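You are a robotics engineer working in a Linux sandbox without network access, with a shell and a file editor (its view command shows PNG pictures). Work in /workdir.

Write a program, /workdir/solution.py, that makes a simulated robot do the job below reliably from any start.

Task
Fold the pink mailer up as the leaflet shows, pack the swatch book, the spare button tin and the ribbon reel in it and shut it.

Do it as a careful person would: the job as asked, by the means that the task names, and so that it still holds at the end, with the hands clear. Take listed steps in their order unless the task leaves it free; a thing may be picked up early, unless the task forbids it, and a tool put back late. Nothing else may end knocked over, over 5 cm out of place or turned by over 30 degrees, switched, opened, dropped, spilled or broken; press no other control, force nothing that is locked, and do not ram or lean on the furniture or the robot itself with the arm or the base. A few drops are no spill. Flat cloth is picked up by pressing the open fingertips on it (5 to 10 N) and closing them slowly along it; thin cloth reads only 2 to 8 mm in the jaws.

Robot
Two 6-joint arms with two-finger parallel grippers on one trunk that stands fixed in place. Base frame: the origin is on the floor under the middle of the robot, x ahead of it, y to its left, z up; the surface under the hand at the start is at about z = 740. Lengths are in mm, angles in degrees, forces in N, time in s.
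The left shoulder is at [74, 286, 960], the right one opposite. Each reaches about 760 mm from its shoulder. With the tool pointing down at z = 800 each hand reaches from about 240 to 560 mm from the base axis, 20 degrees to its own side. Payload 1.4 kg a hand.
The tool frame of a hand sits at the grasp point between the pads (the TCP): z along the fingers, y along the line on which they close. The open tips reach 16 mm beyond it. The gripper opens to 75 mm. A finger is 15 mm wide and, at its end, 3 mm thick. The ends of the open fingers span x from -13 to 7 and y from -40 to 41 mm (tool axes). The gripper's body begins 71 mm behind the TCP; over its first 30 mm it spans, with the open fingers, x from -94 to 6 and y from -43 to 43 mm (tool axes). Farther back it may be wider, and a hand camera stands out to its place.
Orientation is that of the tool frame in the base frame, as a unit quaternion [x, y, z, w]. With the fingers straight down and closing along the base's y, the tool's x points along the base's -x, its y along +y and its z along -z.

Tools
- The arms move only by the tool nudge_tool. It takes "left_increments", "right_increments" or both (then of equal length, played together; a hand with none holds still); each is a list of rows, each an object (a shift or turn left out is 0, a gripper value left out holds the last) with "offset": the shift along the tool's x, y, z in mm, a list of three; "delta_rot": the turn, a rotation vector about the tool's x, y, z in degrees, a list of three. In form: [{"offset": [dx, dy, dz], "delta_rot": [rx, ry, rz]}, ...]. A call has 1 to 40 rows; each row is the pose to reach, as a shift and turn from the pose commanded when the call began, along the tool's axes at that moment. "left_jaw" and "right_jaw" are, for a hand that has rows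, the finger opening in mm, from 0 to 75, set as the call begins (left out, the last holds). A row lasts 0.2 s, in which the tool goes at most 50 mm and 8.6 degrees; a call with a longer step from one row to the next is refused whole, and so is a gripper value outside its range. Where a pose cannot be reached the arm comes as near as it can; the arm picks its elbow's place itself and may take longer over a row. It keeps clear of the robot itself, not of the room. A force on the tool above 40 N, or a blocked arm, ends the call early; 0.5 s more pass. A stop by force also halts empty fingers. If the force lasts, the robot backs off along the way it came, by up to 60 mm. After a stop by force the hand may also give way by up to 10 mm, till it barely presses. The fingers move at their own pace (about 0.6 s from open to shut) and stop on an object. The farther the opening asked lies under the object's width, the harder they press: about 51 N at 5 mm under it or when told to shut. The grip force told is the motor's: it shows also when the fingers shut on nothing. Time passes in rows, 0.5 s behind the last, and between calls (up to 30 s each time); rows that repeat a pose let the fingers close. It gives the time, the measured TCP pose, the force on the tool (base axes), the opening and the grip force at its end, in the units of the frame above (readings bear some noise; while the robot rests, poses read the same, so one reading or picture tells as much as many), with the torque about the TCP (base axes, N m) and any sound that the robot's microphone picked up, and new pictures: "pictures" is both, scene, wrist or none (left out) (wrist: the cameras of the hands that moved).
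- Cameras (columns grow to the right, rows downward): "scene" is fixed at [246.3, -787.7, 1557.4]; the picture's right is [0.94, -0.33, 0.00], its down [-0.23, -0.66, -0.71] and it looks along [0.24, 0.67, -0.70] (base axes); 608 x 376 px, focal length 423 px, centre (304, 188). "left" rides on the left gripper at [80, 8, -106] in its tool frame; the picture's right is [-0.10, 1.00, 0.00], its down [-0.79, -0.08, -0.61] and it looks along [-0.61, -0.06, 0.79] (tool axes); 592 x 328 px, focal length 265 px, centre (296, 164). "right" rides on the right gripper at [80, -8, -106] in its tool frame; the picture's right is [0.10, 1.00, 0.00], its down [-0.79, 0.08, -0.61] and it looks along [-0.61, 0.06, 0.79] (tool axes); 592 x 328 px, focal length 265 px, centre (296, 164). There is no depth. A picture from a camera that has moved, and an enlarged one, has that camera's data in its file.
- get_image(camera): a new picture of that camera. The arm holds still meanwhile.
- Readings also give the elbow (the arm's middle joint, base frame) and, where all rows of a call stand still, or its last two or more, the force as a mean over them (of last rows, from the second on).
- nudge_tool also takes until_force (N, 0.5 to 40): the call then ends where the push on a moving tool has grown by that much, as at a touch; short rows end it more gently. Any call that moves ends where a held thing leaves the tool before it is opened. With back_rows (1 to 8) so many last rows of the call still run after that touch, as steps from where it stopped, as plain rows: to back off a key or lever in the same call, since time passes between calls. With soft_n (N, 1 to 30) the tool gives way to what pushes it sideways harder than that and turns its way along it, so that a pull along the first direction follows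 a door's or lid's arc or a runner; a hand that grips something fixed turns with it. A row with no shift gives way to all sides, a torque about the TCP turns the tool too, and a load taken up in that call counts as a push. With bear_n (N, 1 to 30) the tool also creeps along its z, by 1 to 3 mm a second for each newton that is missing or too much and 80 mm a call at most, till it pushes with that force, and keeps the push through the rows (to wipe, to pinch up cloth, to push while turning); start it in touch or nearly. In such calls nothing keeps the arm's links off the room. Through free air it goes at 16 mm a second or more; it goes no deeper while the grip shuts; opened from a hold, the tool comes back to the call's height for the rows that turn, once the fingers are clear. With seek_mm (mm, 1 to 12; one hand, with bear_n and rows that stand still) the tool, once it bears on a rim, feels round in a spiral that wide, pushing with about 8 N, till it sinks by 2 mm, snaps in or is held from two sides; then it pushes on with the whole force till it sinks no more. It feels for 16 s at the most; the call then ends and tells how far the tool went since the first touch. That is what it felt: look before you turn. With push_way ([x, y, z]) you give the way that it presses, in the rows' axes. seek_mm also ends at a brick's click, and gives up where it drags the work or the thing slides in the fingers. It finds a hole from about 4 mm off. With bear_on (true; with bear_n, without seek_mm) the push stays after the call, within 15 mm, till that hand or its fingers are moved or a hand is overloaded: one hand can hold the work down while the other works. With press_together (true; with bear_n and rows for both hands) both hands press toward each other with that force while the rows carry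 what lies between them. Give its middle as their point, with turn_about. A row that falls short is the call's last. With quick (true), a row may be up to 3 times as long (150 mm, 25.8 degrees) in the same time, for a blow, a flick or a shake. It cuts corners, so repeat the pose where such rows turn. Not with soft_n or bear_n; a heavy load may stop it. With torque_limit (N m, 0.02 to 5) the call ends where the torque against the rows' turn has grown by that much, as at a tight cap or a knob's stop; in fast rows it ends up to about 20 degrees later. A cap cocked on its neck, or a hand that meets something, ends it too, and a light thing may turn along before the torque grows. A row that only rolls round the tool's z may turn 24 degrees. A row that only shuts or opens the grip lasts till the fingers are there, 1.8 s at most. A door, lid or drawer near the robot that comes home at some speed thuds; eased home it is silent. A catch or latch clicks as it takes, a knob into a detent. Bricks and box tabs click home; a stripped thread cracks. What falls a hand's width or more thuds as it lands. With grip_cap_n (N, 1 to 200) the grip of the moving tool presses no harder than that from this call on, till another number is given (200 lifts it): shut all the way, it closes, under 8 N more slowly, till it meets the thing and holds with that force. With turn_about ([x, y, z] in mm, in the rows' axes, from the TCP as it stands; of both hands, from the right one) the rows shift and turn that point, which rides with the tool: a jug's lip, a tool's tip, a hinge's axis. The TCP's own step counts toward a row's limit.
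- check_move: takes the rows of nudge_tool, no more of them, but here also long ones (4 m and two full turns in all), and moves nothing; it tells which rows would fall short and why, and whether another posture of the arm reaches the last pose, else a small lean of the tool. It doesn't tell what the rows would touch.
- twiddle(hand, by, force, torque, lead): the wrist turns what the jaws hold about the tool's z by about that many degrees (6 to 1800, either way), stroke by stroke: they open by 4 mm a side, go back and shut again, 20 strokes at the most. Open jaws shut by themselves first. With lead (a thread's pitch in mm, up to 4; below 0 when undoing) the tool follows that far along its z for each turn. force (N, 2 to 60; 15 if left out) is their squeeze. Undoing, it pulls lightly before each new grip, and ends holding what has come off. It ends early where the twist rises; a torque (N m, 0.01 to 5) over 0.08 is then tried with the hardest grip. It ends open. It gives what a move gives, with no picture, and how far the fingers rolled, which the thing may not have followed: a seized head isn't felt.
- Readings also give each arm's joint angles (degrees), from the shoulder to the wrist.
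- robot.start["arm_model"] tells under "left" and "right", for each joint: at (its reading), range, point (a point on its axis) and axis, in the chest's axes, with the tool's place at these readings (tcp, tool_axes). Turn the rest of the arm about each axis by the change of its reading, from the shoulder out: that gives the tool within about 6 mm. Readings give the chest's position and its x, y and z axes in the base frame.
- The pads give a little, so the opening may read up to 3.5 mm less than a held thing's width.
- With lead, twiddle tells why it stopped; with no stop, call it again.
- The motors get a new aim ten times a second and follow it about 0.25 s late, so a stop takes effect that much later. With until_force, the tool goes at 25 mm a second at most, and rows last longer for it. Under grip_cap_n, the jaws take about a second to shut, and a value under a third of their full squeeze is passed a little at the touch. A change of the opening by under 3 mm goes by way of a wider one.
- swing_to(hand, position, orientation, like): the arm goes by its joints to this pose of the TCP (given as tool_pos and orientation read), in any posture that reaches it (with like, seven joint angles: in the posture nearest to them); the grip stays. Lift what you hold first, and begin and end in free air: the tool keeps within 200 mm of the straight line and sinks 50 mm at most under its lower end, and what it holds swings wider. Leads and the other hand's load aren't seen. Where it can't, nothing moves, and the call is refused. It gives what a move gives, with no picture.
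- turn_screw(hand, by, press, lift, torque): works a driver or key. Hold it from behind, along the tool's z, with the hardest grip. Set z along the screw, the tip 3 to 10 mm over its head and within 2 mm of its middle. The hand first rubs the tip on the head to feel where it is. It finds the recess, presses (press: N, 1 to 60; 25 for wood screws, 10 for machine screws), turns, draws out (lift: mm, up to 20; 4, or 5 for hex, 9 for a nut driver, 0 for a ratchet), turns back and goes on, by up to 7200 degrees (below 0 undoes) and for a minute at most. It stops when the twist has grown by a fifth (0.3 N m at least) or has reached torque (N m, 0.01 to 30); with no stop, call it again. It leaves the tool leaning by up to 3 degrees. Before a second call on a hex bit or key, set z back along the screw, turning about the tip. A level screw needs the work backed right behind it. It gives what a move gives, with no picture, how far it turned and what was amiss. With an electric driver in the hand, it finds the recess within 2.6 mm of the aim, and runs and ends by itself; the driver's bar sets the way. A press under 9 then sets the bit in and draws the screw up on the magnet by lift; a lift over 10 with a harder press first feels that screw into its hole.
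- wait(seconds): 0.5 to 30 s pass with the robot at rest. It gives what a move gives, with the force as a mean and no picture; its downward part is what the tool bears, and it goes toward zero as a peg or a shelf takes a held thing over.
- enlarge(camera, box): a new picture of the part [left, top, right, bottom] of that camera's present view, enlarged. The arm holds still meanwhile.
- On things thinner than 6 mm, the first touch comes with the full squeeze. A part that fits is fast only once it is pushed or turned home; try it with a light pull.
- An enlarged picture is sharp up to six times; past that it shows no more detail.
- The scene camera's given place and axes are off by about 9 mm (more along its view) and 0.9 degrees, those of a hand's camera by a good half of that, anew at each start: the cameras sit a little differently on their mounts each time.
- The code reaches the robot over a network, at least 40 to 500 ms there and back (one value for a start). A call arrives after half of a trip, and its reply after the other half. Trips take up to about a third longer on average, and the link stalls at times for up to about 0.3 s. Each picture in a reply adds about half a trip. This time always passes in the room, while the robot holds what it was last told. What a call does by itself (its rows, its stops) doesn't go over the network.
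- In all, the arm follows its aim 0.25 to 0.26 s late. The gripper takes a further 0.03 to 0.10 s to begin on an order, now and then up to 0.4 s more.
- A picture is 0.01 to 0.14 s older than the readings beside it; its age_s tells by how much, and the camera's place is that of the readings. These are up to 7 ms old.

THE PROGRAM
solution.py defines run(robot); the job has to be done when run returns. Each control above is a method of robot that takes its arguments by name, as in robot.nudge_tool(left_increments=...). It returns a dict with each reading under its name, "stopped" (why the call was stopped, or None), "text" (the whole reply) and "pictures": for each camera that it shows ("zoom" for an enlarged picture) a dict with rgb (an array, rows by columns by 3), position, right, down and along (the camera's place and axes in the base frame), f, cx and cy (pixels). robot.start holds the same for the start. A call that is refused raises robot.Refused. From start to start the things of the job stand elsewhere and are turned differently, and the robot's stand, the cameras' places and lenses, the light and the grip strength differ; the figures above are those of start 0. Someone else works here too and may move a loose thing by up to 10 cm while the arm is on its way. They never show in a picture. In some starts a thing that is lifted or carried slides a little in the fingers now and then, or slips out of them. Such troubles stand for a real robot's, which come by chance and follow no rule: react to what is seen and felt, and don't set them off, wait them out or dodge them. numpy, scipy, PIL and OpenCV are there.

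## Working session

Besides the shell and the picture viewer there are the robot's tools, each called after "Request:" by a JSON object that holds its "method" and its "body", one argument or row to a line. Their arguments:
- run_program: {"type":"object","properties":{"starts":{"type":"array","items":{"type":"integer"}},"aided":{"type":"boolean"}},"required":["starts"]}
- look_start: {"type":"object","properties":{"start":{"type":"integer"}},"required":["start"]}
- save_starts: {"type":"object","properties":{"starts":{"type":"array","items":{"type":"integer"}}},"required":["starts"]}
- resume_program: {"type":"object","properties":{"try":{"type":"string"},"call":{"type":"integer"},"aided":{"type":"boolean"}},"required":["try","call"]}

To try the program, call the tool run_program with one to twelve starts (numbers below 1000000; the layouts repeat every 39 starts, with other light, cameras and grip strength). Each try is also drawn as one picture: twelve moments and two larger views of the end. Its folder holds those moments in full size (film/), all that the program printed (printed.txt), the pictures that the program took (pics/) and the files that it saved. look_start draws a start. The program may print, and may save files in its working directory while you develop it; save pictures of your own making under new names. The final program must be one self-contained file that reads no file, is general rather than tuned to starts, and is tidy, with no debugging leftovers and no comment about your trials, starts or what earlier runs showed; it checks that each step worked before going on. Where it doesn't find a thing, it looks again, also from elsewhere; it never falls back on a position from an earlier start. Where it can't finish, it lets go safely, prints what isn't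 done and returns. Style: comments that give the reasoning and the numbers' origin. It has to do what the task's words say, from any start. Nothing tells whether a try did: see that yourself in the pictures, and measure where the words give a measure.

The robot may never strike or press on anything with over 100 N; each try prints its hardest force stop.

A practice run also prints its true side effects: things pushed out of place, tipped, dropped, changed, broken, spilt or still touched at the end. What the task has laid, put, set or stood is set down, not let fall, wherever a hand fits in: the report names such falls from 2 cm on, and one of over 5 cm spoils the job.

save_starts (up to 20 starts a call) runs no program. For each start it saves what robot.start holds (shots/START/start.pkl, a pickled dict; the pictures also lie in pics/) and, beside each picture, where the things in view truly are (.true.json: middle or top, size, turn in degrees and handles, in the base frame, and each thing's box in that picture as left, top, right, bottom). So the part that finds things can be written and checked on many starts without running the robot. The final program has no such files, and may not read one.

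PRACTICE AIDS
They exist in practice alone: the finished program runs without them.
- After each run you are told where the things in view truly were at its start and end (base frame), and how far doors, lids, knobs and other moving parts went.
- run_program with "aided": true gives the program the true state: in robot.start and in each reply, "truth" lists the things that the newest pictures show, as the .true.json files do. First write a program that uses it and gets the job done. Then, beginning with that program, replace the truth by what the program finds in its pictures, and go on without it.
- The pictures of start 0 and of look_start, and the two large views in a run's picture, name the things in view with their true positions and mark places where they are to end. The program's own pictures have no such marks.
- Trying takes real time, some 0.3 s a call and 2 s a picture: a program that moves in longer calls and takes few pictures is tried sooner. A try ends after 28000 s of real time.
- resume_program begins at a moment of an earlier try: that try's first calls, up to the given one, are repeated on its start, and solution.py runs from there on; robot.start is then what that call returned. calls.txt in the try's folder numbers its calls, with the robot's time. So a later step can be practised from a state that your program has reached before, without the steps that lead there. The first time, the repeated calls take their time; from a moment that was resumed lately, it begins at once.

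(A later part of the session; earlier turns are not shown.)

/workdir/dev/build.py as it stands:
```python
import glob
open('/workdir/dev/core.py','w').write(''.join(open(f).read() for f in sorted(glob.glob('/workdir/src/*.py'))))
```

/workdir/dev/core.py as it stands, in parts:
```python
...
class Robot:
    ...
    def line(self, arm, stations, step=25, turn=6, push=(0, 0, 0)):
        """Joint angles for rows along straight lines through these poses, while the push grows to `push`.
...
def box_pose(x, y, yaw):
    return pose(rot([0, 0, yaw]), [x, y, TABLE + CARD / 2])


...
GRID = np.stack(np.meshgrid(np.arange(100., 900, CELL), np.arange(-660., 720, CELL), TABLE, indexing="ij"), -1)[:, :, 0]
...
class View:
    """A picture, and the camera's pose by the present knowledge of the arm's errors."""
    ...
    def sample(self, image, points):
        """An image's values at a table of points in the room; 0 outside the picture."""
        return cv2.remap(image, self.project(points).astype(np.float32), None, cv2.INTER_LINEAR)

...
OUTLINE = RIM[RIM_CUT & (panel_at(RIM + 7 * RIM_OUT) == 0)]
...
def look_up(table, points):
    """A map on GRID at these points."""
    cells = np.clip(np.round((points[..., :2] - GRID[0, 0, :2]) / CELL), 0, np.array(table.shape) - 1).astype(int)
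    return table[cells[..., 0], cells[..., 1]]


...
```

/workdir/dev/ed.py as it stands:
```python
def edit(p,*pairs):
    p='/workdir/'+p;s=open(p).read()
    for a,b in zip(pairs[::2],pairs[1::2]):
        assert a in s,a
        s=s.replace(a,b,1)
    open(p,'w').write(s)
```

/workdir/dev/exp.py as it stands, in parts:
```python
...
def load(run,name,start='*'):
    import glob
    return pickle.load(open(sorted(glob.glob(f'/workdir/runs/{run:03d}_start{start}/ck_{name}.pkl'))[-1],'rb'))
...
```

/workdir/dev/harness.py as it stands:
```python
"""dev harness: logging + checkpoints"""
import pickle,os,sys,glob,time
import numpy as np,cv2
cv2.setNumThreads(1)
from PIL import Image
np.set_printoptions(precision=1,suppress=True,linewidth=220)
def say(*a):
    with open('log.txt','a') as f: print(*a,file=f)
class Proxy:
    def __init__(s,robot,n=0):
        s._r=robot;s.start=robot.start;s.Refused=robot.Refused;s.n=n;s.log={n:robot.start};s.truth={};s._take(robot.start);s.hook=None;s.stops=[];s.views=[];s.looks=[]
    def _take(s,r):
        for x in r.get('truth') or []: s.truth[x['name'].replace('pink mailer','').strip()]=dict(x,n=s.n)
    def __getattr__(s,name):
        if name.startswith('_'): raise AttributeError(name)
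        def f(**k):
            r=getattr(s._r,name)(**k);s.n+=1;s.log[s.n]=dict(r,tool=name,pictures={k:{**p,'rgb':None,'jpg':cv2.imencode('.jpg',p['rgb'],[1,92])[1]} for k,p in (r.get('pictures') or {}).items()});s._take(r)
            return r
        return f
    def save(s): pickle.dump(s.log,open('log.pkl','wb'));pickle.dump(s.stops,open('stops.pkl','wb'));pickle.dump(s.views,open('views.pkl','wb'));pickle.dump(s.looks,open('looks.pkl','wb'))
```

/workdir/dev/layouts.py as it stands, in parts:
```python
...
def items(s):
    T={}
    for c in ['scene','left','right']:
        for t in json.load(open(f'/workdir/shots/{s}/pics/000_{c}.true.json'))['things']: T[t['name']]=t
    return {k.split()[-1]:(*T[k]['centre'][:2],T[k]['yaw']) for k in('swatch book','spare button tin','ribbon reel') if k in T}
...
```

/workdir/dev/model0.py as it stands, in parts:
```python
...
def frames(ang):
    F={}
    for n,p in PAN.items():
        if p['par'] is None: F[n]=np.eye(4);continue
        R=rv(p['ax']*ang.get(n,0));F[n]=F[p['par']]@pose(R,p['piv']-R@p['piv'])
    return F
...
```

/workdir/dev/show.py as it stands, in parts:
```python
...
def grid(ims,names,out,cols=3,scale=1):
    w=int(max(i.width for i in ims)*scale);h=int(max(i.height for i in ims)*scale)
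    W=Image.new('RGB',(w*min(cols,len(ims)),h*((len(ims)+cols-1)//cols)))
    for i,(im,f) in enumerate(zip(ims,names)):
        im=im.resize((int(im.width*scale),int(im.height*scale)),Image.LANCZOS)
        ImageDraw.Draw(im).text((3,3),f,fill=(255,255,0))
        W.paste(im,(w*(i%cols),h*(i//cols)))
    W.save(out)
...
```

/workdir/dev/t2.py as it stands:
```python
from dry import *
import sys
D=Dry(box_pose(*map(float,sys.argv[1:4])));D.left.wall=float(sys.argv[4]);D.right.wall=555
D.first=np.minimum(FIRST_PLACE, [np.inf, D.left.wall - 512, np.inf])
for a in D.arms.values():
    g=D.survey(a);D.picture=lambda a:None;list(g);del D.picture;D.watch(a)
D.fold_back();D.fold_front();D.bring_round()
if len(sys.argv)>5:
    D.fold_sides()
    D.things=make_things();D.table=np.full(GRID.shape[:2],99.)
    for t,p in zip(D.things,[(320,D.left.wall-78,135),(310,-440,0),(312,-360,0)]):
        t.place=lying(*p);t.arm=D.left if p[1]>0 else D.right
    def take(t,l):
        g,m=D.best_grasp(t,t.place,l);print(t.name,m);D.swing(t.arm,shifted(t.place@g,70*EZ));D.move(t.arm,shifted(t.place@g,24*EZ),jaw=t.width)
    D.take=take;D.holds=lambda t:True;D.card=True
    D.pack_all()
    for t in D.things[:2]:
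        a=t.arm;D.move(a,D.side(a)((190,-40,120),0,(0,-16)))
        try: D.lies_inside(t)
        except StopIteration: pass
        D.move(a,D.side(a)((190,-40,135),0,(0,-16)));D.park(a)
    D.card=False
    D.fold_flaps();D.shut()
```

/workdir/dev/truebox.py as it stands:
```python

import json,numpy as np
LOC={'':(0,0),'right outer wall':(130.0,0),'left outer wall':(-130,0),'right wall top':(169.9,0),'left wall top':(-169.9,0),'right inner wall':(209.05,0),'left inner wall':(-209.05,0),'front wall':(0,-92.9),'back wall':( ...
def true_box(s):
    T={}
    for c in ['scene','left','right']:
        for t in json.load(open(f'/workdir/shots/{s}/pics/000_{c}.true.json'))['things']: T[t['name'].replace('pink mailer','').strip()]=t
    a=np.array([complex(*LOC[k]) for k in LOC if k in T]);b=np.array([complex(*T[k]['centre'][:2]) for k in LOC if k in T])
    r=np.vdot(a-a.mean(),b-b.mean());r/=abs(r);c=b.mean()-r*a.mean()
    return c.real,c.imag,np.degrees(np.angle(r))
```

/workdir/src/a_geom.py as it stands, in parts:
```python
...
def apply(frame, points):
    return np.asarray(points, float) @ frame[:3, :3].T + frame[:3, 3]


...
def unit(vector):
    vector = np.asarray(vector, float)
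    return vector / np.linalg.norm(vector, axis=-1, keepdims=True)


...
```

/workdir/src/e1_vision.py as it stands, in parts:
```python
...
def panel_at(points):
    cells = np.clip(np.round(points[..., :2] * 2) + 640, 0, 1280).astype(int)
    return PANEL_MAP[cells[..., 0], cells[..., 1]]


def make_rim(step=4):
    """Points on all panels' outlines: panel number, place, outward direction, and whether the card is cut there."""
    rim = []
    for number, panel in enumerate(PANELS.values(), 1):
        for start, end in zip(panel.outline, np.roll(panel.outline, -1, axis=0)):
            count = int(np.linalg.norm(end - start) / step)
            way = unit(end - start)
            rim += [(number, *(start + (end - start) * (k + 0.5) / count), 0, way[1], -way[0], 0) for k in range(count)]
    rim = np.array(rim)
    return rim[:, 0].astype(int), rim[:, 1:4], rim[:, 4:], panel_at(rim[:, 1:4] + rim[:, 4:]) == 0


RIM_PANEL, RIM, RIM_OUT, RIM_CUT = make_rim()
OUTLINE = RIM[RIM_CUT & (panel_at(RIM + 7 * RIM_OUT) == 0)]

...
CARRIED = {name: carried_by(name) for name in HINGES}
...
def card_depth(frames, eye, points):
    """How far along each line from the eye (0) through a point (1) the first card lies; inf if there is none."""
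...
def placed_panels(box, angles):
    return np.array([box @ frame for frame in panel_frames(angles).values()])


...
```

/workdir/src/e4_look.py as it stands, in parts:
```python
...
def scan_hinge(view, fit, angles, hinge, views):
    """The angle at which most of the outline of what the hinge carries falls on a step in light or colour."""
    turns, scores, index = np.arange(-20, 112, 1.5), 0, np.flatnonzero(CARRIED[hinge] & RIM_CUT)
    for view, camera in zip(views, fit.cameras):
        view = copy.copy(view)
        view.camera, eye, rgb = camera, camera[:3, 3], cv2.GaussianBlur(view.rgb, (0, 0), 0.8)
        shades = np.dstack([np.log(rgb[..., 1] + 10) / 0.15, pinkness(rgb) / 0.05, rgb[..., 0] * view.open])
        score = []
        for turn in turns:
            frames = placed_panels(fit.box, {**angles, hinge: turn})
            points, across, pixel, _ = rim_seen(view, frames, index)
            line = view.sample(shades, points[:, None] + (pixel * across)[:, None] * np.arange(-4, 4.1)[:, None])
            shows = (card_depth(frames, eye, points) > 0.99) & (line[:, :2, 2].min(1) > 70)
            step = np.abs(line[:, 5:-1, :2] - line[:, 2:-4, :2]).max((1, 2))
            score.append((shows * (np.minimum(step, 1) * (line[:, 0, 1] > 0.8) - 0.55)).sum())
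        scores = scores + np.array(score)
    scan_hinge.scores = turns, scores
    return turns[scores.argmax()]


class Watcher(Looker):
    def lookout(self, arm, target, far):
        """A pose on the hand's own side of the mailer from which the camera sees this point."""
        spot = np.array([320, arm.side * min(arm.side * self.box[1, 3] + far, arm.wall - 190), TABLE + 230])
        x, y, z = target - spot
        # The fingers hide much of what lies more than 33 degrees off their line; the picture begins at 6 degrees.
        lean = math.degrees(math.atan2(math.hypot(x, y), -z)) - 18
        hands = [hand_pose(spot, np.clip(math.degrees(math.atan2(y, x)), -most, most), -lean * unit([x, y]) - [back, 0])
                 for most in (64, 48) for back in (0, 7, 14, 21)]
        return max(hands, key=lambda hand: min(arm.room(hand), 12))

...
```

```bash
cd /workdir && python3 - <<'E'
import sys,re; sys.path.insert(0,'dev')
from ed import edit
edit('src/e4_look.py','''np.flatnonzero(CARRIED[hinge] & RIM_CUT)
''','''CARRIED[hinge]
    normals = placed_panels(fit.box, angles)[:, :3, 2]
    index = np.flatnonzero(index & ((RIM_NEXT == 0) | ((normals[RIM_PANEL - 1] * normals[RIM_NEXT - 1]).sum(1) < 0.7)))
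''','''            shows = (card_depth(frames, eye, points) > 0.99) & (line[:, :2, 2].min(1) > 70)
''','''            shows = (card_depth(frames, eye, points) > 0.998) & (line[:, :2, 2].min(1) > 70)
            facing = np.abs((frames[RIM_PANEL[index] - 1, :3, 2] * unit(points - eye)).sum(1))
            shows = shows * np.minimum(facing / 0.35, 1)
''')
edit('src/e1_vision.py','''panel_at(rim[:, 1:4] + rim[:, 4:]) == 0


RIM_PANEL, RIM, RIM_OUT, RIM_CUT = make_rim()
''','''panel_at(rim[:, 1:4] + rim[:, 4:]).astype(int)


RIM_PANEL, RIM, RIM_OUT, RIM_NEXT = make_rim()
RIM_CUT = RIM_NEXT == 0
''',"and whether the card is cut there.","and the panel beyond (0: none).")
E
python3 dev/build.py; cd dev; cat >> t3.py <<'E'
    import collections
    G=collections.defaultdict(list)
    for r in R: G[(r[1],*r[2],r[0].split(':')[1] if r[0][:3]=='068' else '')].append([*r[3],r[4],r[6],r[7][0][0]-r[7][0][1] if r[7] else 0,*(map(float,re.findall(r'-?\d+',r[7][0][5])[:2]) if r[7] else (0,0))])
    for k,v in G.items():
        v=np.array(v)
        if len(v)>2: print(k,len(v),'mean',v.mean(0),'sd',v.std(0)[:5],'minscore',v[:,5].min(),'minmargin',(v[:,5]-v[:,6]).min())
E
timeout 570 python3 t3.py '07*' '068*' '067*' | cut -c1-200
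```

```text
071/16:2 l e [-2.1 -1.6] -0.0 met 546 0.71 {'front ear L': (-4, -11)} b-0 pr [-0.3 -0.1]
071/16:9 r outer R e [ 1.  -1.1] 0.2 met 516 0.75 21/47 ±0.5 130/141 [66 vs 29@85]  b-1 pr [1.5 2.9]
071/16:10 r e [ 3.  -1.8] 0.3 met 580 0.60  b0 pr [-0.5 -0.5]
071/16:12 r e [ 2.7 -3.1] 0.5 met 590 0.61  b1 pr [-1.5 -0.1]
068/11:0 l back e [ 2.8 -1.6] 0.1 met 645 0.77 58/58 ±0.3 375/453 [162 vs -1@40]  b0 pr [ 0.7 -3.2]
068/11:2 r front e [-0.1 -3.2] 0.8 met 310 0.48 109/51 ±1.7 2/145 [19 vs 12@54]  b0 pr [ 1.8 -3.3]
068/11:6 r front ear R e [1.1 0.3] 0.2 met 662 0.72 -0/-7 ±0.7 29/88 [7 vs -0@-12]  b-0 pr [ 0.2 -0.1]
068/11:7 r front ear R e [ 1.1 -0.1] 0.4 met 660 0.72 -0/-6 ±0.7 25/88 [7 vs -0@-11]  b-0 pr [-0.  -0.3]
068/16:0 l back e [ 2.2 -1.9] 0.1 met 544 0.72 57/57 ±0.3 342/447 [175 vs -1@38]  b0 pr [ 0.  -2.1]
068/16:2 r front e [-1.1 -3.8] 0.4 met 514 0.78 111/51 ±1.6 91/149 [64 vs 31@54]  b-0 pr [-0.5 -4.8]
068/16:4 r e [ 3.1 -2. ] 0.4 met 545 0.70 {'front ear R': (-1, -11)} b0 pr [ 1.6 -1.4]
068/16:5 r back ear R e [ 0.5 -2.7] 0.4 met 622 0.78 95/92 ±0.6 41/56 [48 vs 21@85] {'front ear R': (-1, -11)} b-0 pr [-0.  -0.1]
068/16:7 r front ear R e [ 1.6 -2. ] 0.3 met 696 0.83 1/-0 ±0.5 57/92 [14 vs -0@-11]  b-0 pr [ 0.2 -0.1]
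068/18:0 l back e [0.6 0.4] 0.5 met 434 0.55 57/56 ±0.4 158/332 [91 vs -1@40]  b0 pr [-0.3 -1.4]
068/18:2 r front e [ 0.7 -3.7] 1.0 met 436 0.65 112/50 ±1.5 53/155 [19 vs 6@54]  b-0 pr [ 0.3 -3.6]
068/18:4 r e [ 2.5 -0.8] 0.4 met 553 0.72 {'front ear R': (-2, -17)} b0 pr [ 4.2 -1.8]
068/2:1 l back e [2.  1.6] 0.1 met 489 0.89 84/82 ±0.5 305/334 [165 vs -1@38]  b2 pr [ 0. -0.]
068/2:2 r front e [-0.1 -2.8] 0.3 met 465 0.73 110/49 ±2.0 100/146 [46 vs 16@52] {'front ear R': (-7, 0), 'front ear L': (-5, 0)} b-3 pr [ 0.1 -4.4]
068/22:0 l back e [1.  2.7] -0.1 met 661 0.82 56/56 ±0.3 302/336 [144 vs 18@70]  b0 pr [ 0.7 -0.4]
068/22:2 r front e [ 0.9 -1.7] -0.2 met 530 0.77 112/49 ±1.5 113/163 [65 vs 28@54] {'front ear R': (-9, 0), 'back ear L': (-15, -7)} b-2 pr [ 2.9 -3.2]
068/25:2 r front e [-0.1 -1.8] 0.1 met 383 0.56 108/50 ±1.4 35/154 [73 vs 33@55] {'front ear R': (-5, 0)} b-1 pr [ 2.7 -3.4]
068/26:1 l back e [ 3.  -0.8] -0.3 met 590 0.80 87/85 ±0.5 329/382 [181 vs 25@100]  b2 pr [ 0.  -0.2]
068/26:2 r front e [ 1.2 -0.7] -0.0 met 387 0.62 111/51 ±1.7 60/153 [39 vs 13@54] {'front ear R': (-9, 0)} b-0 pr [ 1.2 -4.2]
068/3:2 r front e [-1.2 -3.1] 0.4 met 419 0.62 111/50 ±1.5 44/152 [45 vs 11@54]  b-1 pr [ 0.6 -2.8]
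068/36:1 l back e [ 2.7 -0.7] -0.3 met 559 0.91 86/84 ±0.5 332/367 [170 vs -2@37]  b2 pr [0.4 0.3]
068/36:2 r front e [ 0.2 -3.5] 0.1 met 395 0.59 110/50 ±1.7 44/147 [7 vs 4@54] {'front ear R': (-5, 0)} b-2 pr [ 0.9 -4.4]
068/7:0 l back e [2.1 2.4] 0.0 met 553 0.73 59/59 ±0.4 248/329 [139 vs -1@40]  b1 pr [ 1.6 -1. ]
068/7:1 l back e [2.8 0.5] -0.1 met 531 0.90 87/85 ±0.5 313/355 [171 vs -1@37]  b2 pr [0.3 0.5]
068/7:2 r front e [ 2.3 -2. ] 0.6 met 314 0.49 111/51 ±1.7 20/150 [31 vs 15@55]  b-3 pr [-0.5 -4.1]
068/7:6 r front ear R e [-0.6  0.8] 0.1 met 638 0.79 0/-5 ±0.8 26/91 [8 vs 0@-11]  b-0 pr [-0.  -0.2]
068/9:2 r front e [-0.3 -2.9] 0.3 met 390 0.57 109/50 ±1.4 17/159 [23 vs 8@54]  b0 pr [ 1.4 -5.2]
067/13:2 r front e [ 3.3 -5.2] 0.1 met 156 0.86 111/51 ±2.0 26/31 [18 vs 7@58]  b-46 pr [-0.3 -3.7]
067/13:3 r front e [ 2.5 -3.7] 0.4 met 245 0.74 78/84 ±1.0 38/64 [39 vs 8@58] {'front ear L': (-4, -15)} b4 pr [-0.2 -0.5]
067/13:4 r e [1.8 2.2] -0.7 met 132 0.96  b0 pr [ 1.1 -0.8]
067/13:5 r back ear R e [1.4 2.3] -0.6 met 106 0.95 13/92 ±2.0 0/0 [0 vs 0@26]  b1 pr [ 0.  -0.1]
067/13:6 r front ear R e [1.4 2.2] -0.5 met 108 0.96 2/91 ±2.0 0/0 [0 vs 0@16]  b1 pr [0. 0.]
067/13:8 l back ear L e [-0.5 -1.6] -0.5 met 375 0.65 -20/92 ±2.0 0/0 [0 vs 0@-6] {'front ear L': (-1, -15)} b-0 pr [-0.1  0.2]
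067/13:9 l front ear L e [ 1.  -1.7] -0.2 met 362 0.71 78/92 ±2.0 6/22 [24 vs 19@94]  b-2 pr [-0.2 -1.1]
067/13:10 l outer L e [-0.1 -0.9] -0.1 met 358 0.82 20/19 ±0.9 105/116 [52 vs 18@90]  b-9 pr [-3.2  3. ]
067/13:11 l back e [ 1.8 -1. ] 0.0 met 365 0.71 68/83 ±2.0 0/0 [0 vs 0@82]  b-15 pr [ 0.2 -0. ]
067/13:12 l outer L top L inner L e [-0.1  2.5] 0.8 met 118 0.69 89/90 ±1.1 53/79 [12 vs 5@24] 91/80 ±1.4 11/22 [12 vs 5@24] 95/99 ±1.5 11/22 [12 vs 5@24]  b0 pr [ 5.7 -3. ]
067/13:15 r outer R top R inner R e [ 0.5 -2.9] -1.4 met 64 0.85 85/90 ±2.0 29/39 [19 vs 11@-20] 88/81 ±1.4 19/19 [19 vs 11@-20] 97/98 ±1.5 19/19 [19 vs 11@-20] {'back': (97, 84)} b13 pr [-0.3 -0.5]
067/13:18 r wing R e [-1.1  1.8] 0.1 met 0 0.00 -8/94 ±2.0 0/0 [0 vs 0@6]  b0 pr [-0.  0.]
067/13:20 l wing L e [-0.5 -0.3] 0.0 met 265 0.71 -20/94 ±2.0 0/0 [0 vs 0@-6]  b0 pr [-0.5 -0. ]
067/13:21 l e [-1.6  1. ] -0.5 met 211 0.58  b0 pr [1.7 4.6]
067/13:22 l tuck e [-0.1  0.4] 0.3 met 320 0.69 -20/48 ±2.0 0/4 [1 vs 1@104]  b0 pr [-0.4 -0.1]
067/13:24 l lid e [-1.7  0.4] -1.1 met 251 0.62 83/91 ±1.5 16/39 [12 vs 11@100]  b-4 pr [ 0.1 -0. ]
067/25:2 r front e [ 1.  -4.1] -0.3 met 217 0.86 109/49 ±2.0 44/53 [22 vs 16@55]  b-5 pr [ 1.4 -4.5]
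067/25:5 r back ear R e [ 1.1 -1.2] 0.2 met 171 0.95 8/91 ±2.0 0/0 [0 vs 0@22] {'front ear R': (-4, -15)} b-1 pr [-0.  0.]
067/25:6 r front ear R e [ 1.  -0.5] 0.2 met 151 0.96 109/89 ±2.0 0/0 [1 vs 0@2]  b-0 pr [ 0. -0.]
067/25:7 l e [-1. -1.] -0.0 met 53 0.98  b-4 pr [0.  0.2]
067/25:8 l back ear L e [-1.8  0.4] 0.2 met 115 0.99 4/90 ±2.0 0/0 [0 vs 0@18]  b1 pr [-0.5 -0. ]
067/25:9 l front ear L e [-1.4 -0.2] 0.4 met 122 1.00 10/90 ±2.0 0/0 [0 vs 0@24]  b1 pr [-0.  -0.5]
067/25:10 l outer L e [-3.   0.6] 0.5 met 125 0.90 21/19 ±1.0 108/120 [55 vs 8@73] {'front': (84, 90)} b1 pr [-3.5  1.4]
067/25:11 l back e [-2.8  0.4] 0.6 met 140 0.92 79/84 ±2.0 0/0 [0 vs 0@92] {'front': (84, 90)} b-5 pr [0. 0.]
067/3:1 l back e [-0.7  3.7] -0.2 met 267 0.82 85/84 ±0.7 89/99 [48 vs 17@52]  b0 pr [1.9 0.5]
067/3:2 r front e [ 0.4 -3.5] 0.5 met 188 0.78 111/51 ±2.0 31/51 [12 vs 3@58]  b-14 pr [ 0.5 -2.1]
067/3:3 r front e [ 1.3 -1.8] 0.5 met 313 0.89 84/84 ±0.6 43/64 [27 vs 11@110]  b-21 pr [-0.4  0.1]
067/3:5 r back ear R e [ 2.5 -0.2] 0.3 met 346 0.81 -20/92 ±2.0 0/0 [0 vs 0@-6] {'front ear R': (-1, -14)} b0 pr [0.1 0.6]
067/3:6 r front ear R e [ 0.9 -0.7] -0.1 met 288 0.93 73/91 ±2.0 14/18 [22 vs 21@86]  b-0 pr [ 0.5 -1.1]
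067/3:8 l back ear L e [-1.4 -4.3] -0.9 met 113 0.83 -20/92 ±2.0 0/0 [0 vs 0@-6] {'front ear L': (0, -14)} b-1 pr [-0.2 -0. ]
067/3:9 l front ear L e [-2.6 -0.7] 0.6 met 109 0.97 25/91 ±2.0 3/3 [1 vs 1@98]  b0 pr [-0.2 -0.5]
067/3:10 l outer L e [-0.3  0.2] 0.6 met 35 0.81 22/19 ±1.7 35/43 [19 vs 0@42]  b-8 pr [-2.5  1.2]
067/3:11 l back e [ 0.6 -0.2] 0.6 met 213 0.80 68/83 ±2.0 0/0 [0 vs 0@82]  b-14 pr [0. 0.]
067/3:12 l outer L top L inner L e [-3.1 -2.3] 0.9 met 73 0.49 91/90 ±2.0 32/55 [14 vs 11@24] 88/80 ±1.4 22/31 [14 vs 11@24] 97/99 ±1.5 22/31 [14 vs 11@24] {'back': (96, 83)} b14 pr [ 1.2 -0.2]
067/3:14 r outer R e [4.2 0.6] 0.0 met 242 0.87 23/47 ±0.9 110/123 [55 vs 17@94]  b1 pr [1.5 3.6]
178 rms [1.4 1.5 0.4] mean [ 0.4 -0.5  0.1] t 0.8288553671910113
('r', 'back ear R', '') 5 mean [  1.2  -0.8   0.1   0.9 -53.7  18.4  10.8] sd [ 0.8  1.7  0.4  0.1 47.1] minscore 0.0 minmargin 0.0
('r', 'front ear R', '') 5 mean [  1.   -0.4  -0.    0.9 -16.1  23.8  16.4] sd [ 0.2  1.4  0.3  0.1 38. ] minscore 0.0 minmargin 0.0
('l', '') 14 mean [-1.1  0.1 -0.   0.7  0.   0.   0. ] sd [0.6 1.1 0.3 0.1 0. ] minscore 0.0 minmargin 0.0
('l', 'back ear L', '') 5 mean [ -1.2  -1.3  -0.3   0.8 -61.1  19.2   6.2] sd [ 0.4  1.7  0.4  0.1 52.6] minscore 0.0 minmargin 0.0
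('l', 'front ear L', '') 5 mean [ -0.9  -1.1   0.3   0.8 -31.2  19.4  10.4] sd [ 1.2  0.5  0.3  0.1 34.7] minscore 0.0 minmargin 0.0
('l', 'outer L', '') 5 mean [-0.8 -0.4  0.4  0.8  1.8 53.2 12.6] sd [1.1 0.6 0.2 0.  0.8] minscore 19.0 minmargin 19.0
('l', 'back', '') 11 mean [-0.   0.7  0.   0.8 -2.8 83.3 10.5] sd [1.4 1.2 0.4 0.1 5.7] minscore 0.0 minmargin 0.0
('r', '') 9 mean [ 1.9 -0.3  0.2  0.8  0.   0.   0. ] sd [0.5 1.6 0.4 0.1 0. ] minscore 0.0 minmargin 0.0
('r', 'outer R', '') 3 mean [  2.3   0.1  -0.    0.8 -16.   50.   15.3] sd [ 1.4  0.8  0.2  0.1 12.9] minscore 29.0 minmargin 29.0
('l', 'back', '0') 11 mean [  1.6   0.2   0.1   0.7   0.5 146.2   1.8] sd [0.7 1.6 0.2 0.1 0.2] minscore 91.0 minmargin 92.0
('l', 'back', '1') 11 mean [  1.8  -0.2  -0.1   0.9   1.9 170.1   4.1] sd [0.8 0.9 0.2 0.  0.3] minscore 143.0 minmargin 145.0
('r', 'front', '2') 11 mean [ 0.2 -2.6  0.3  0.6 60.3 39.2 16.1] sd [1.  0.9 0.3 0.1 1.2] minscore 7.0 minmargin 3.0
('r', 'front', '3') 11 mean [ 0.1 -0.5  0.1  0.8  0.7 85.1 52.9] sd [1.  0.9 0.2 0.1 0.3] minscore 50.0 minmargin 16.0
('r', '4') 11 mean [ 0.8 -0.2  0.2  0.7  0.   0.   0. ] sd [1.4 0.8 0.1 0.  0. ] minscore 0.0 minmargin 0.0
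('r', 'back ear R', '5') 11 mean [ 0.2 -0.3  0.3  0.8  2.  47.2 20.2] sd [0.9 1.2 0.3 0.  0.5] minscore 45.0 minmargin 19.0
('r', 'front ear R', '6') 11 mean [ 0.4 -0.5  0.1  0.8  2.4 10.8 -0.1] sd [0.9 0.9 0.2 0.  2.1] minscore 6.0 minmargin 7.0
('r', 'front ear R', '7') 11 mean [ 0.3 -0.5  0.1  0.8  1.3 11.5 -0.2] sd [0.7 1.  0.2 0.  1.5] minscore 7.0 minmargin 7.0
('r', 'front ear R', '8') 11 mean [ 0.3 -0.3  0.2  0.8  0.9 11.9 -0.1] sd [0.9 0.9 0.2 0.  0.6] minscore 9.0 minmargin 9.0
('r', 'front', '') 6 mean [ 1.6 -3.3  0.2  0.8 28.4 26.3  8.8] sd [ 1.   1.3  0.3  0.1 31.6] minscore 12.0 minmargin 6.0
```

```bash
cd /workdir/dev && cat layouts.py | head -40; grep -n "leaflet" -A12 plan.py | head -50; python3 - <<'E'
import json,glob
for s in range(39):
    L=None
    for f in glob.glob(f'/workdir/shots/{s}/**/*.true.json',recursive=True):
        j=json.load(open(f));j=j if isinstance(j,list) else j.get('things',j)
        for t in j:
            if t['name']=='leaflet': L=t
    print(s,L and (L['centre'],L['size'],L['yaw']),end=' | ' if s%2==0 else '\n')
E
```

```text
import json,sys,numpy as np
from truebox import true_box
def items(s):
    T={}
    for c in ['scene','left','right']:
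        for t in json.load(open(f'/workdir/shots/{s}/pics/000_{c}.true.json'))['things']: T[t['name']]=t
    return {k.split()[-1]:(*T[k]['centre'][:2],T[k]['yaw']) for k in('swatch book','spare button tin','ribbon reel') if k in T}
if __name__=='__main__':
  for s in range(39):
    I=items(s);print(s,*[int(round(v)) for v in true_box(s)],'|',*[f"{k[0]}{int(v[0])},{int(v[1])}"+(f",{int(v[2])}" if k=='book' else '') for k,v in I.items()])
5:    """gap to platform and to the nearest leaflet"""
6-    p=np.concatenate([v for k,v in cl.items() if k!='fore'])
7-    g=np.hypot(np.maximum(p[:,0]-150,0),np.maximum(p[:,2]-850,0)).min()
8-    d=np.maximum(((510-p[:,0])*.85+(p[:,2]-740)*.53),p[:,1]+20)
9-    return g,d.min()
10-def score(side,T,M,ang,jaw=0,skip=(),other=None,full=False,cap=20):
11-    q,room=joints_for(side,T)
12-    if room<3 and not full: return room-50
13-    cl=arm_cloud(side,q,jaw)
14-    c=clear(cl,M,ang,skip,cap)
15-    # fingers near the tip may be close to card by design
16-    c={k:(v*2.5 if k[0].startswith('fin') else v*4+8 if k[0].startswith('tip') else v) for k,v in c.items()}
17:    g,l=room_gap(cl);c['body','']=g-25;c['leaflet','']=l;c['room','']=room*1.5
18-    if other is not None: c['other','']=other.query(np.concatenate(list(cl.values()))[::3],distance_upper_bound=60)[0].min()
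19-    if full: return q,{f'{k[0]}/{k[1]}':int(v) for k,v in sorted(c.items(),key=lambda t:t[1])[:4] if v<cap+10}
20-    return min(cap,min(c.values()))
21-def tree(side,T,jaw):
22-    return cKDTree(np.concatenate(list(arm_cloud(side,joints_for(side,T)[0],jaw).values())))
23-def search(side,M,way,n=500,other=None,yaws=(-180,180),maxlean=70,seed=0,w=.06,cap=20):
24-    """way: list of (tip, ang, jaw, finger, skip). returns the best orientation path"""
25-    rng=np.random.default_rng(seed)
26-    O=np.c_[rng.uniform(*yaws,n*3),rng.uniform(-maxlean,maxlean,(n*3,2))];O=O[np.hypot(O[:,1],O[:,2])<maxlean][:n]
27-    f=lambda i,o:score(side,W(M,way[i][0],o[0],o[1:],way[i][3]),M,way[i][1],way[i][2],way[i][4],other,cap=cap)
28-    cand=[]
29-    for i in range(len(way)):
0 None | 1 None
2 None | 3 None
4 None | 5 None
6 None | 7 None
8 None | 9 None
10 None | 11 None
12 None | 13 None
14 None | 15 None
16 None | 17 None
18 None | 19 None
20 None | 21 None
22 None | 23 None
24 None | 25 None
26 None | 27 None
28 None | 29 None
30 None | 31 None
32 None | 33 None
34 None | 35 None
36 None | 37 None
38 None | 
```

```bash
cd /workdir/dev && cat > t4.py <<'E'
from exp import *
from show import grid
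from PIL import Image
ims=[];names=[]
for s in range(39):
    st=pickle.load(open(f'/workdir/shots/{s}/start.pkl','rb'));v=View(st['pictures']['scene'])
    im=v.sample(v.rgb,GRID)[25:190,30:330][::-1,::-1].astype('u1').copy()
    def px(p): return np.round(np.c_[329-(p[:,1]+660)/4,189-(p[:,0]-100)/4]).astype(int)
    for p in px(apply(box_pose(409,114,-8),OUTLINE[::2])): im[np.clip(p[1],0,164),np.clip(p[0],0,299)]=(0,0,255)
    ims.append(Image.fromarray(im));names.append(str(s))
grid(ims,names,'/workdir/dev/a.png',7,0.72)
E
python3 t4.py
```

```text
(no output)
```

View /workdir/dev/a.png

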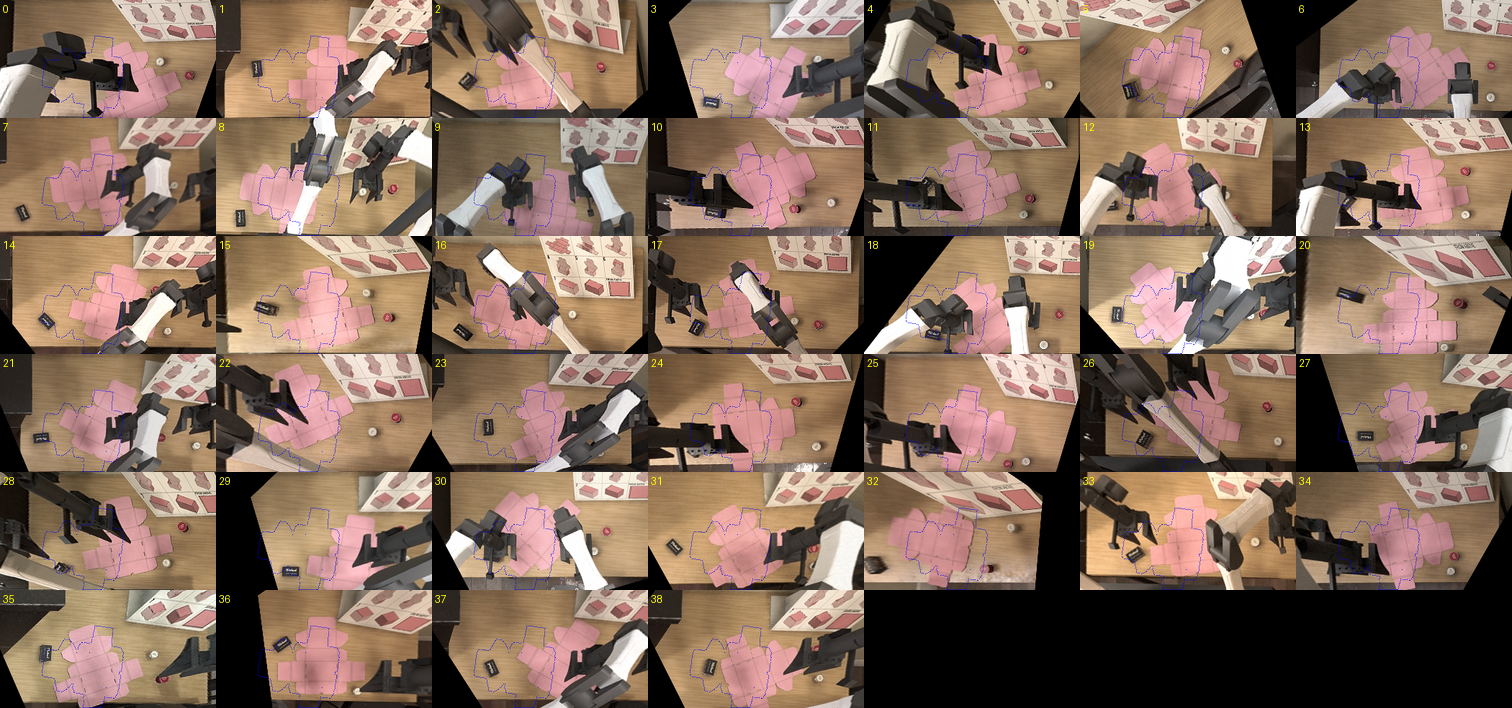

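```bash
cd /workdir/dev && cat > t4.py <<'E'
from exp import *
import glob
for d in sorted(glob.glob('/workdir/runs/068_*')):
    B=pickle.load(open(d+'/ck_start.pkl','rb'))[1]
    room=np.where(GRID[...,0]>300,B.table,99)
    def cl(p,pts=OUTLINE): return look_up(room,apply(box_pose(*p),pts)).min()
    ys=range(60,261,20)
    print(d[-7:],'wall',B.left.wall,'first',*[f'{y}:{cl((409,y,-8)):.0f}' for y in ys])
    low=OUTLINE[np.abs(OUTLINE[:,1])<60]
    print('      slide',*[f'{y}:'+'/'.join(f'{cl(p,low):.0f}' for p in[(405,y-20,-25),(395,y-10,-35),(384,y,-45),(372,y-5,-65),(374,y-86,-82)]) for y in (140,170,200,230,260)])
E
python3 t4.py; for y in 170 210; do echo == $y; python3 t2.py 409 $y -8 739 | cut -c1-200; done
```

```text
start11 wall 643.0 first 60:52 80:64 100:64 120:64 140:64 160:64 180:64 200:64 220:64 240:64 260:60
      slide 140:79/68/68/68/64 170:98/68/68/68/64 200:99/68/68/68/64 230:99/68/68/68/66 260:99/68/68/68/67
start16 wall 639.0 first 60:-6 80:14 100:32 120:51 140:70 160:88 180:99 200:99 220:96 240:76 260:56
      slide 140:28/8/6/8/48 170:56/40/32/32/48 200:88/68/58/60/48 230:99/99/90/85/52 260:99/99/99/99/58
start18 wall 539.0 first 60:99 80:99 100:99 120:96 140:76 160:56 180:36 200:16 220:-8 240:-28 260:-48
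      slide 140:99/99/99/99/99 170:99/99/99/99/99 200:99/99/99/96/99 230:99/99/99/64/99 260:99/99/99/36/99
_start2 wall 691.0 first 60:-14 80:4 100:18 120:35 140:53 160:73 180:93 200:89 220:85 240:81 260:81
      slide 140:20/34/44/98/99 170:34/50/62/95/99 200:51/67/82/88/99 230:76/85/99/82/99 260:99/99/91/81/93
start22 wall 591.0 first 60:78 80:94 100:99 120:99 140:96 160:98 180:88 200:68 220:48 240:28 260:8
      slide 140:88/74/87/90/99 170:99/99/99/99/99 200:99/99/98/99/99 230:99/99/97/98/96 260:99/96/99/82/99
start25 wall 587.0 first 60:99 80:99 100:99 120:98 140:94 160:92 180:84 200:64 220:44 240:24 260:4
      slide 140:99/99/99/94/99 170:99/99/99/92/99 200:99/99/97/98/98 230:99/98/92/99/93 260:99/92/94/80/94
start26 wall 535.0 first 60:64 80:64 100:66 120:64 140:64 160:52 180:32 200:12 220:-12 240:-32 260:-52
      slide 140:99/68/65/65/66 170:99/66/65/64/64 200:99/64/65/60/64 230:99/65/64/58/64 260:99/64/62/32/63
_start3 wall 691.0 first 60:22 80:39 100:55 120:73 140:86 160:82 180:81 200:78 220:73 240:67 260:63
      slide 140:50/67/78/86/99 170:68/85/98/80/99 200:89/99/89/78/90 230:99/90/83/69/85 260:99/84/82/62/81
start32 wall 731.0 first 60:-51 80:-47 100:-45 120:-37 140:-20 160:4 180:24 200:44 220:64 240:68 260:66
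      slide 140:-31/-21/12/68/68 170:-20/-9/13/68/68 200:-8/9/20/68/68 230:9/26/39/68/68 260:31/43/59/66/68
start36 wall 687.0 first 60:44 80:55 100:67 120:72 140:72 160:72 180:72 200:72 220:72 240:72 260:72
      slide 140:76/72/72/72/72 170:90/72/72/72/72 200:99/72/72/72/72 230:99/72/72/72/72 260:99/72/72/72/72
_start7 wall 731.0 first 60:53 80:57 100:61 120:67 140:68 160:68 180:68 200:68 220:68 240:68 260:68
      slide 140:74/68/68/68/68 170:86/68/68/68/68 200:99/68/68/68/68 230:99/68/68/68/68 260:99/68/68/68/68
_start9 wall 635.0 first 60:34 80:52 100:72 120:89 140:90 160:93 180:89 200:86 220:82 240:72 260:52
      slide 140:46/61/76/91/99 170:72/78/94/91/95 200:97/94/88/85/89 230:99/88/94/81/92 260:99/93/88/87/90
== 170
insist:1138 l room 8@[-130.  285.  229.] q[ -54.   10.  100.   80.   41. -106.]
insist:1138 l room 1@[-130.  285.  229.] q[ -55.   15.   95.   87.   39. -112.]
== 210
raise_back:1179 l room 3@[-23. 254.  60.] q[-36.  64.  53.  84.  53. -51.]
raise_back:1182 l room 5@[-24. 221. 231.] q[-34.  32.  67.  83.  51. -43.]
insist:1138 l room 1@[-130.  285.  229.] q[ -58.   19.   89.   87.   42. -112.]
crease_back:1193 l room 4@[-108.  281.  221.] q[ -54.   22.   87.   84.   41. -101.]
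insist:1138 l room -6@[-130.  285.  229.] q[ -59.   24.   84.   94.   40. -117.]
raise_front:1228 l room 3@[-116.  269.  233.] q[ -55.   17.   90.   85.   40. -103.]
```

```bash
cd /workdir/dev && sed -i 's/for most in (64, 48) for back/for most in (64, 48, 32) for back/' ../src/e4_look.py && python3 build.py && sed -i 's/^D.first=.*/D.first=np.array(list(map(float,sys.argv[1:4])))/' t2.py && for p in "409 150 0" "409 160 4" "409 175 -3" "409 195 -8" "395 175 -3" "409 114 0"; do echo == $p; python3 t2.py $p 739 | cut -c1-200; done
```

```text
== 409 150 0
insist:1138 l room 4@[-89. 300. 229.] q[-52.  14.  97.  84.  39. -92.]
raise_front:1242 r room -45@[ 22. -44.  48.] q[ 53.  81.  14.  79. 118.  45.]
== 409 160 4
insist:1138 l room 8@[-68. 305. 229.] q[ -52.    9.  100.   80.   42. -104.]
insist:1138 l room 2@[-68. 305. 229.] q[ -54.   14.   97.   86.   39. -110.]
raise_front:1227 r leaflet 8@[  40. -150.   60.]
raise_front:1242 r room -64@[ 22. -44.  48.] q[ 54.  81.  14.  77. 118.  41.]
== 409 175 -3
insist:1138 l room 6@[-105.  295.  229.] q[ -54.   11.   98.   82.   42. -107.]
insist:1138 l room 0@[-105.  295.  229.] q[ -55.   16.   94.   88.   39. -112.]
raise_front:1242 r room -141@[ 22. -44.  48.] q[ 55.  82.  14.  81. 119.  50.]
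== 409 195 -8
raise_back:1179 l room 7@[-23. 254.  60.] q[-35.  61.  59.  80.  53. -50.]
raise_back:1182 l room 8@[-24. 221. 231.] q[-33.  29.  72.  80.  51. -41.]
insist:1138 l room 4@[-130.  285.  229.] q[ -57.   15.   93.   84.   41. -110.]
crease_back:1193 l room 7@[-108.  281.  221.] q[-53.  18.  91.  81.  40. -99.]
insist:1138 l room -3@[-130.  285.  229.] q[ -58.   21.   89.   91.   40. -115.]
raise_front:1228 l room 6@[-116.  269.  233.] q[ -53.   14.   94.   82.   40. -101.]
raise_front:1242 r room -229@[ 22. -44.  48.] q[ 56.  82.  14.  84. 119.  57.]
== 395 175 -3
insist:1138 l room 5@[-91. 296. 229.] q[ -53.   13.   96.   83.   43. -106.]
insist:1138 l room -2@[-91. 296. 229.] q[ -55.   18.   92.   90.   41. -111.]
raise_front:1242 r room -113@[ 22. -44.  48.] q[ 56.  81.  14.  82. 119.  52.]
take_handle:1280 l room 7@[-48. -56.  50.] q[ 42.  15. 135.   5. 111.  37.]
slide:1288 l room 7@[  -8. -133.   50.] q[ 38.  11. 140.   0. 107.  28.]
== 409 114 0
```

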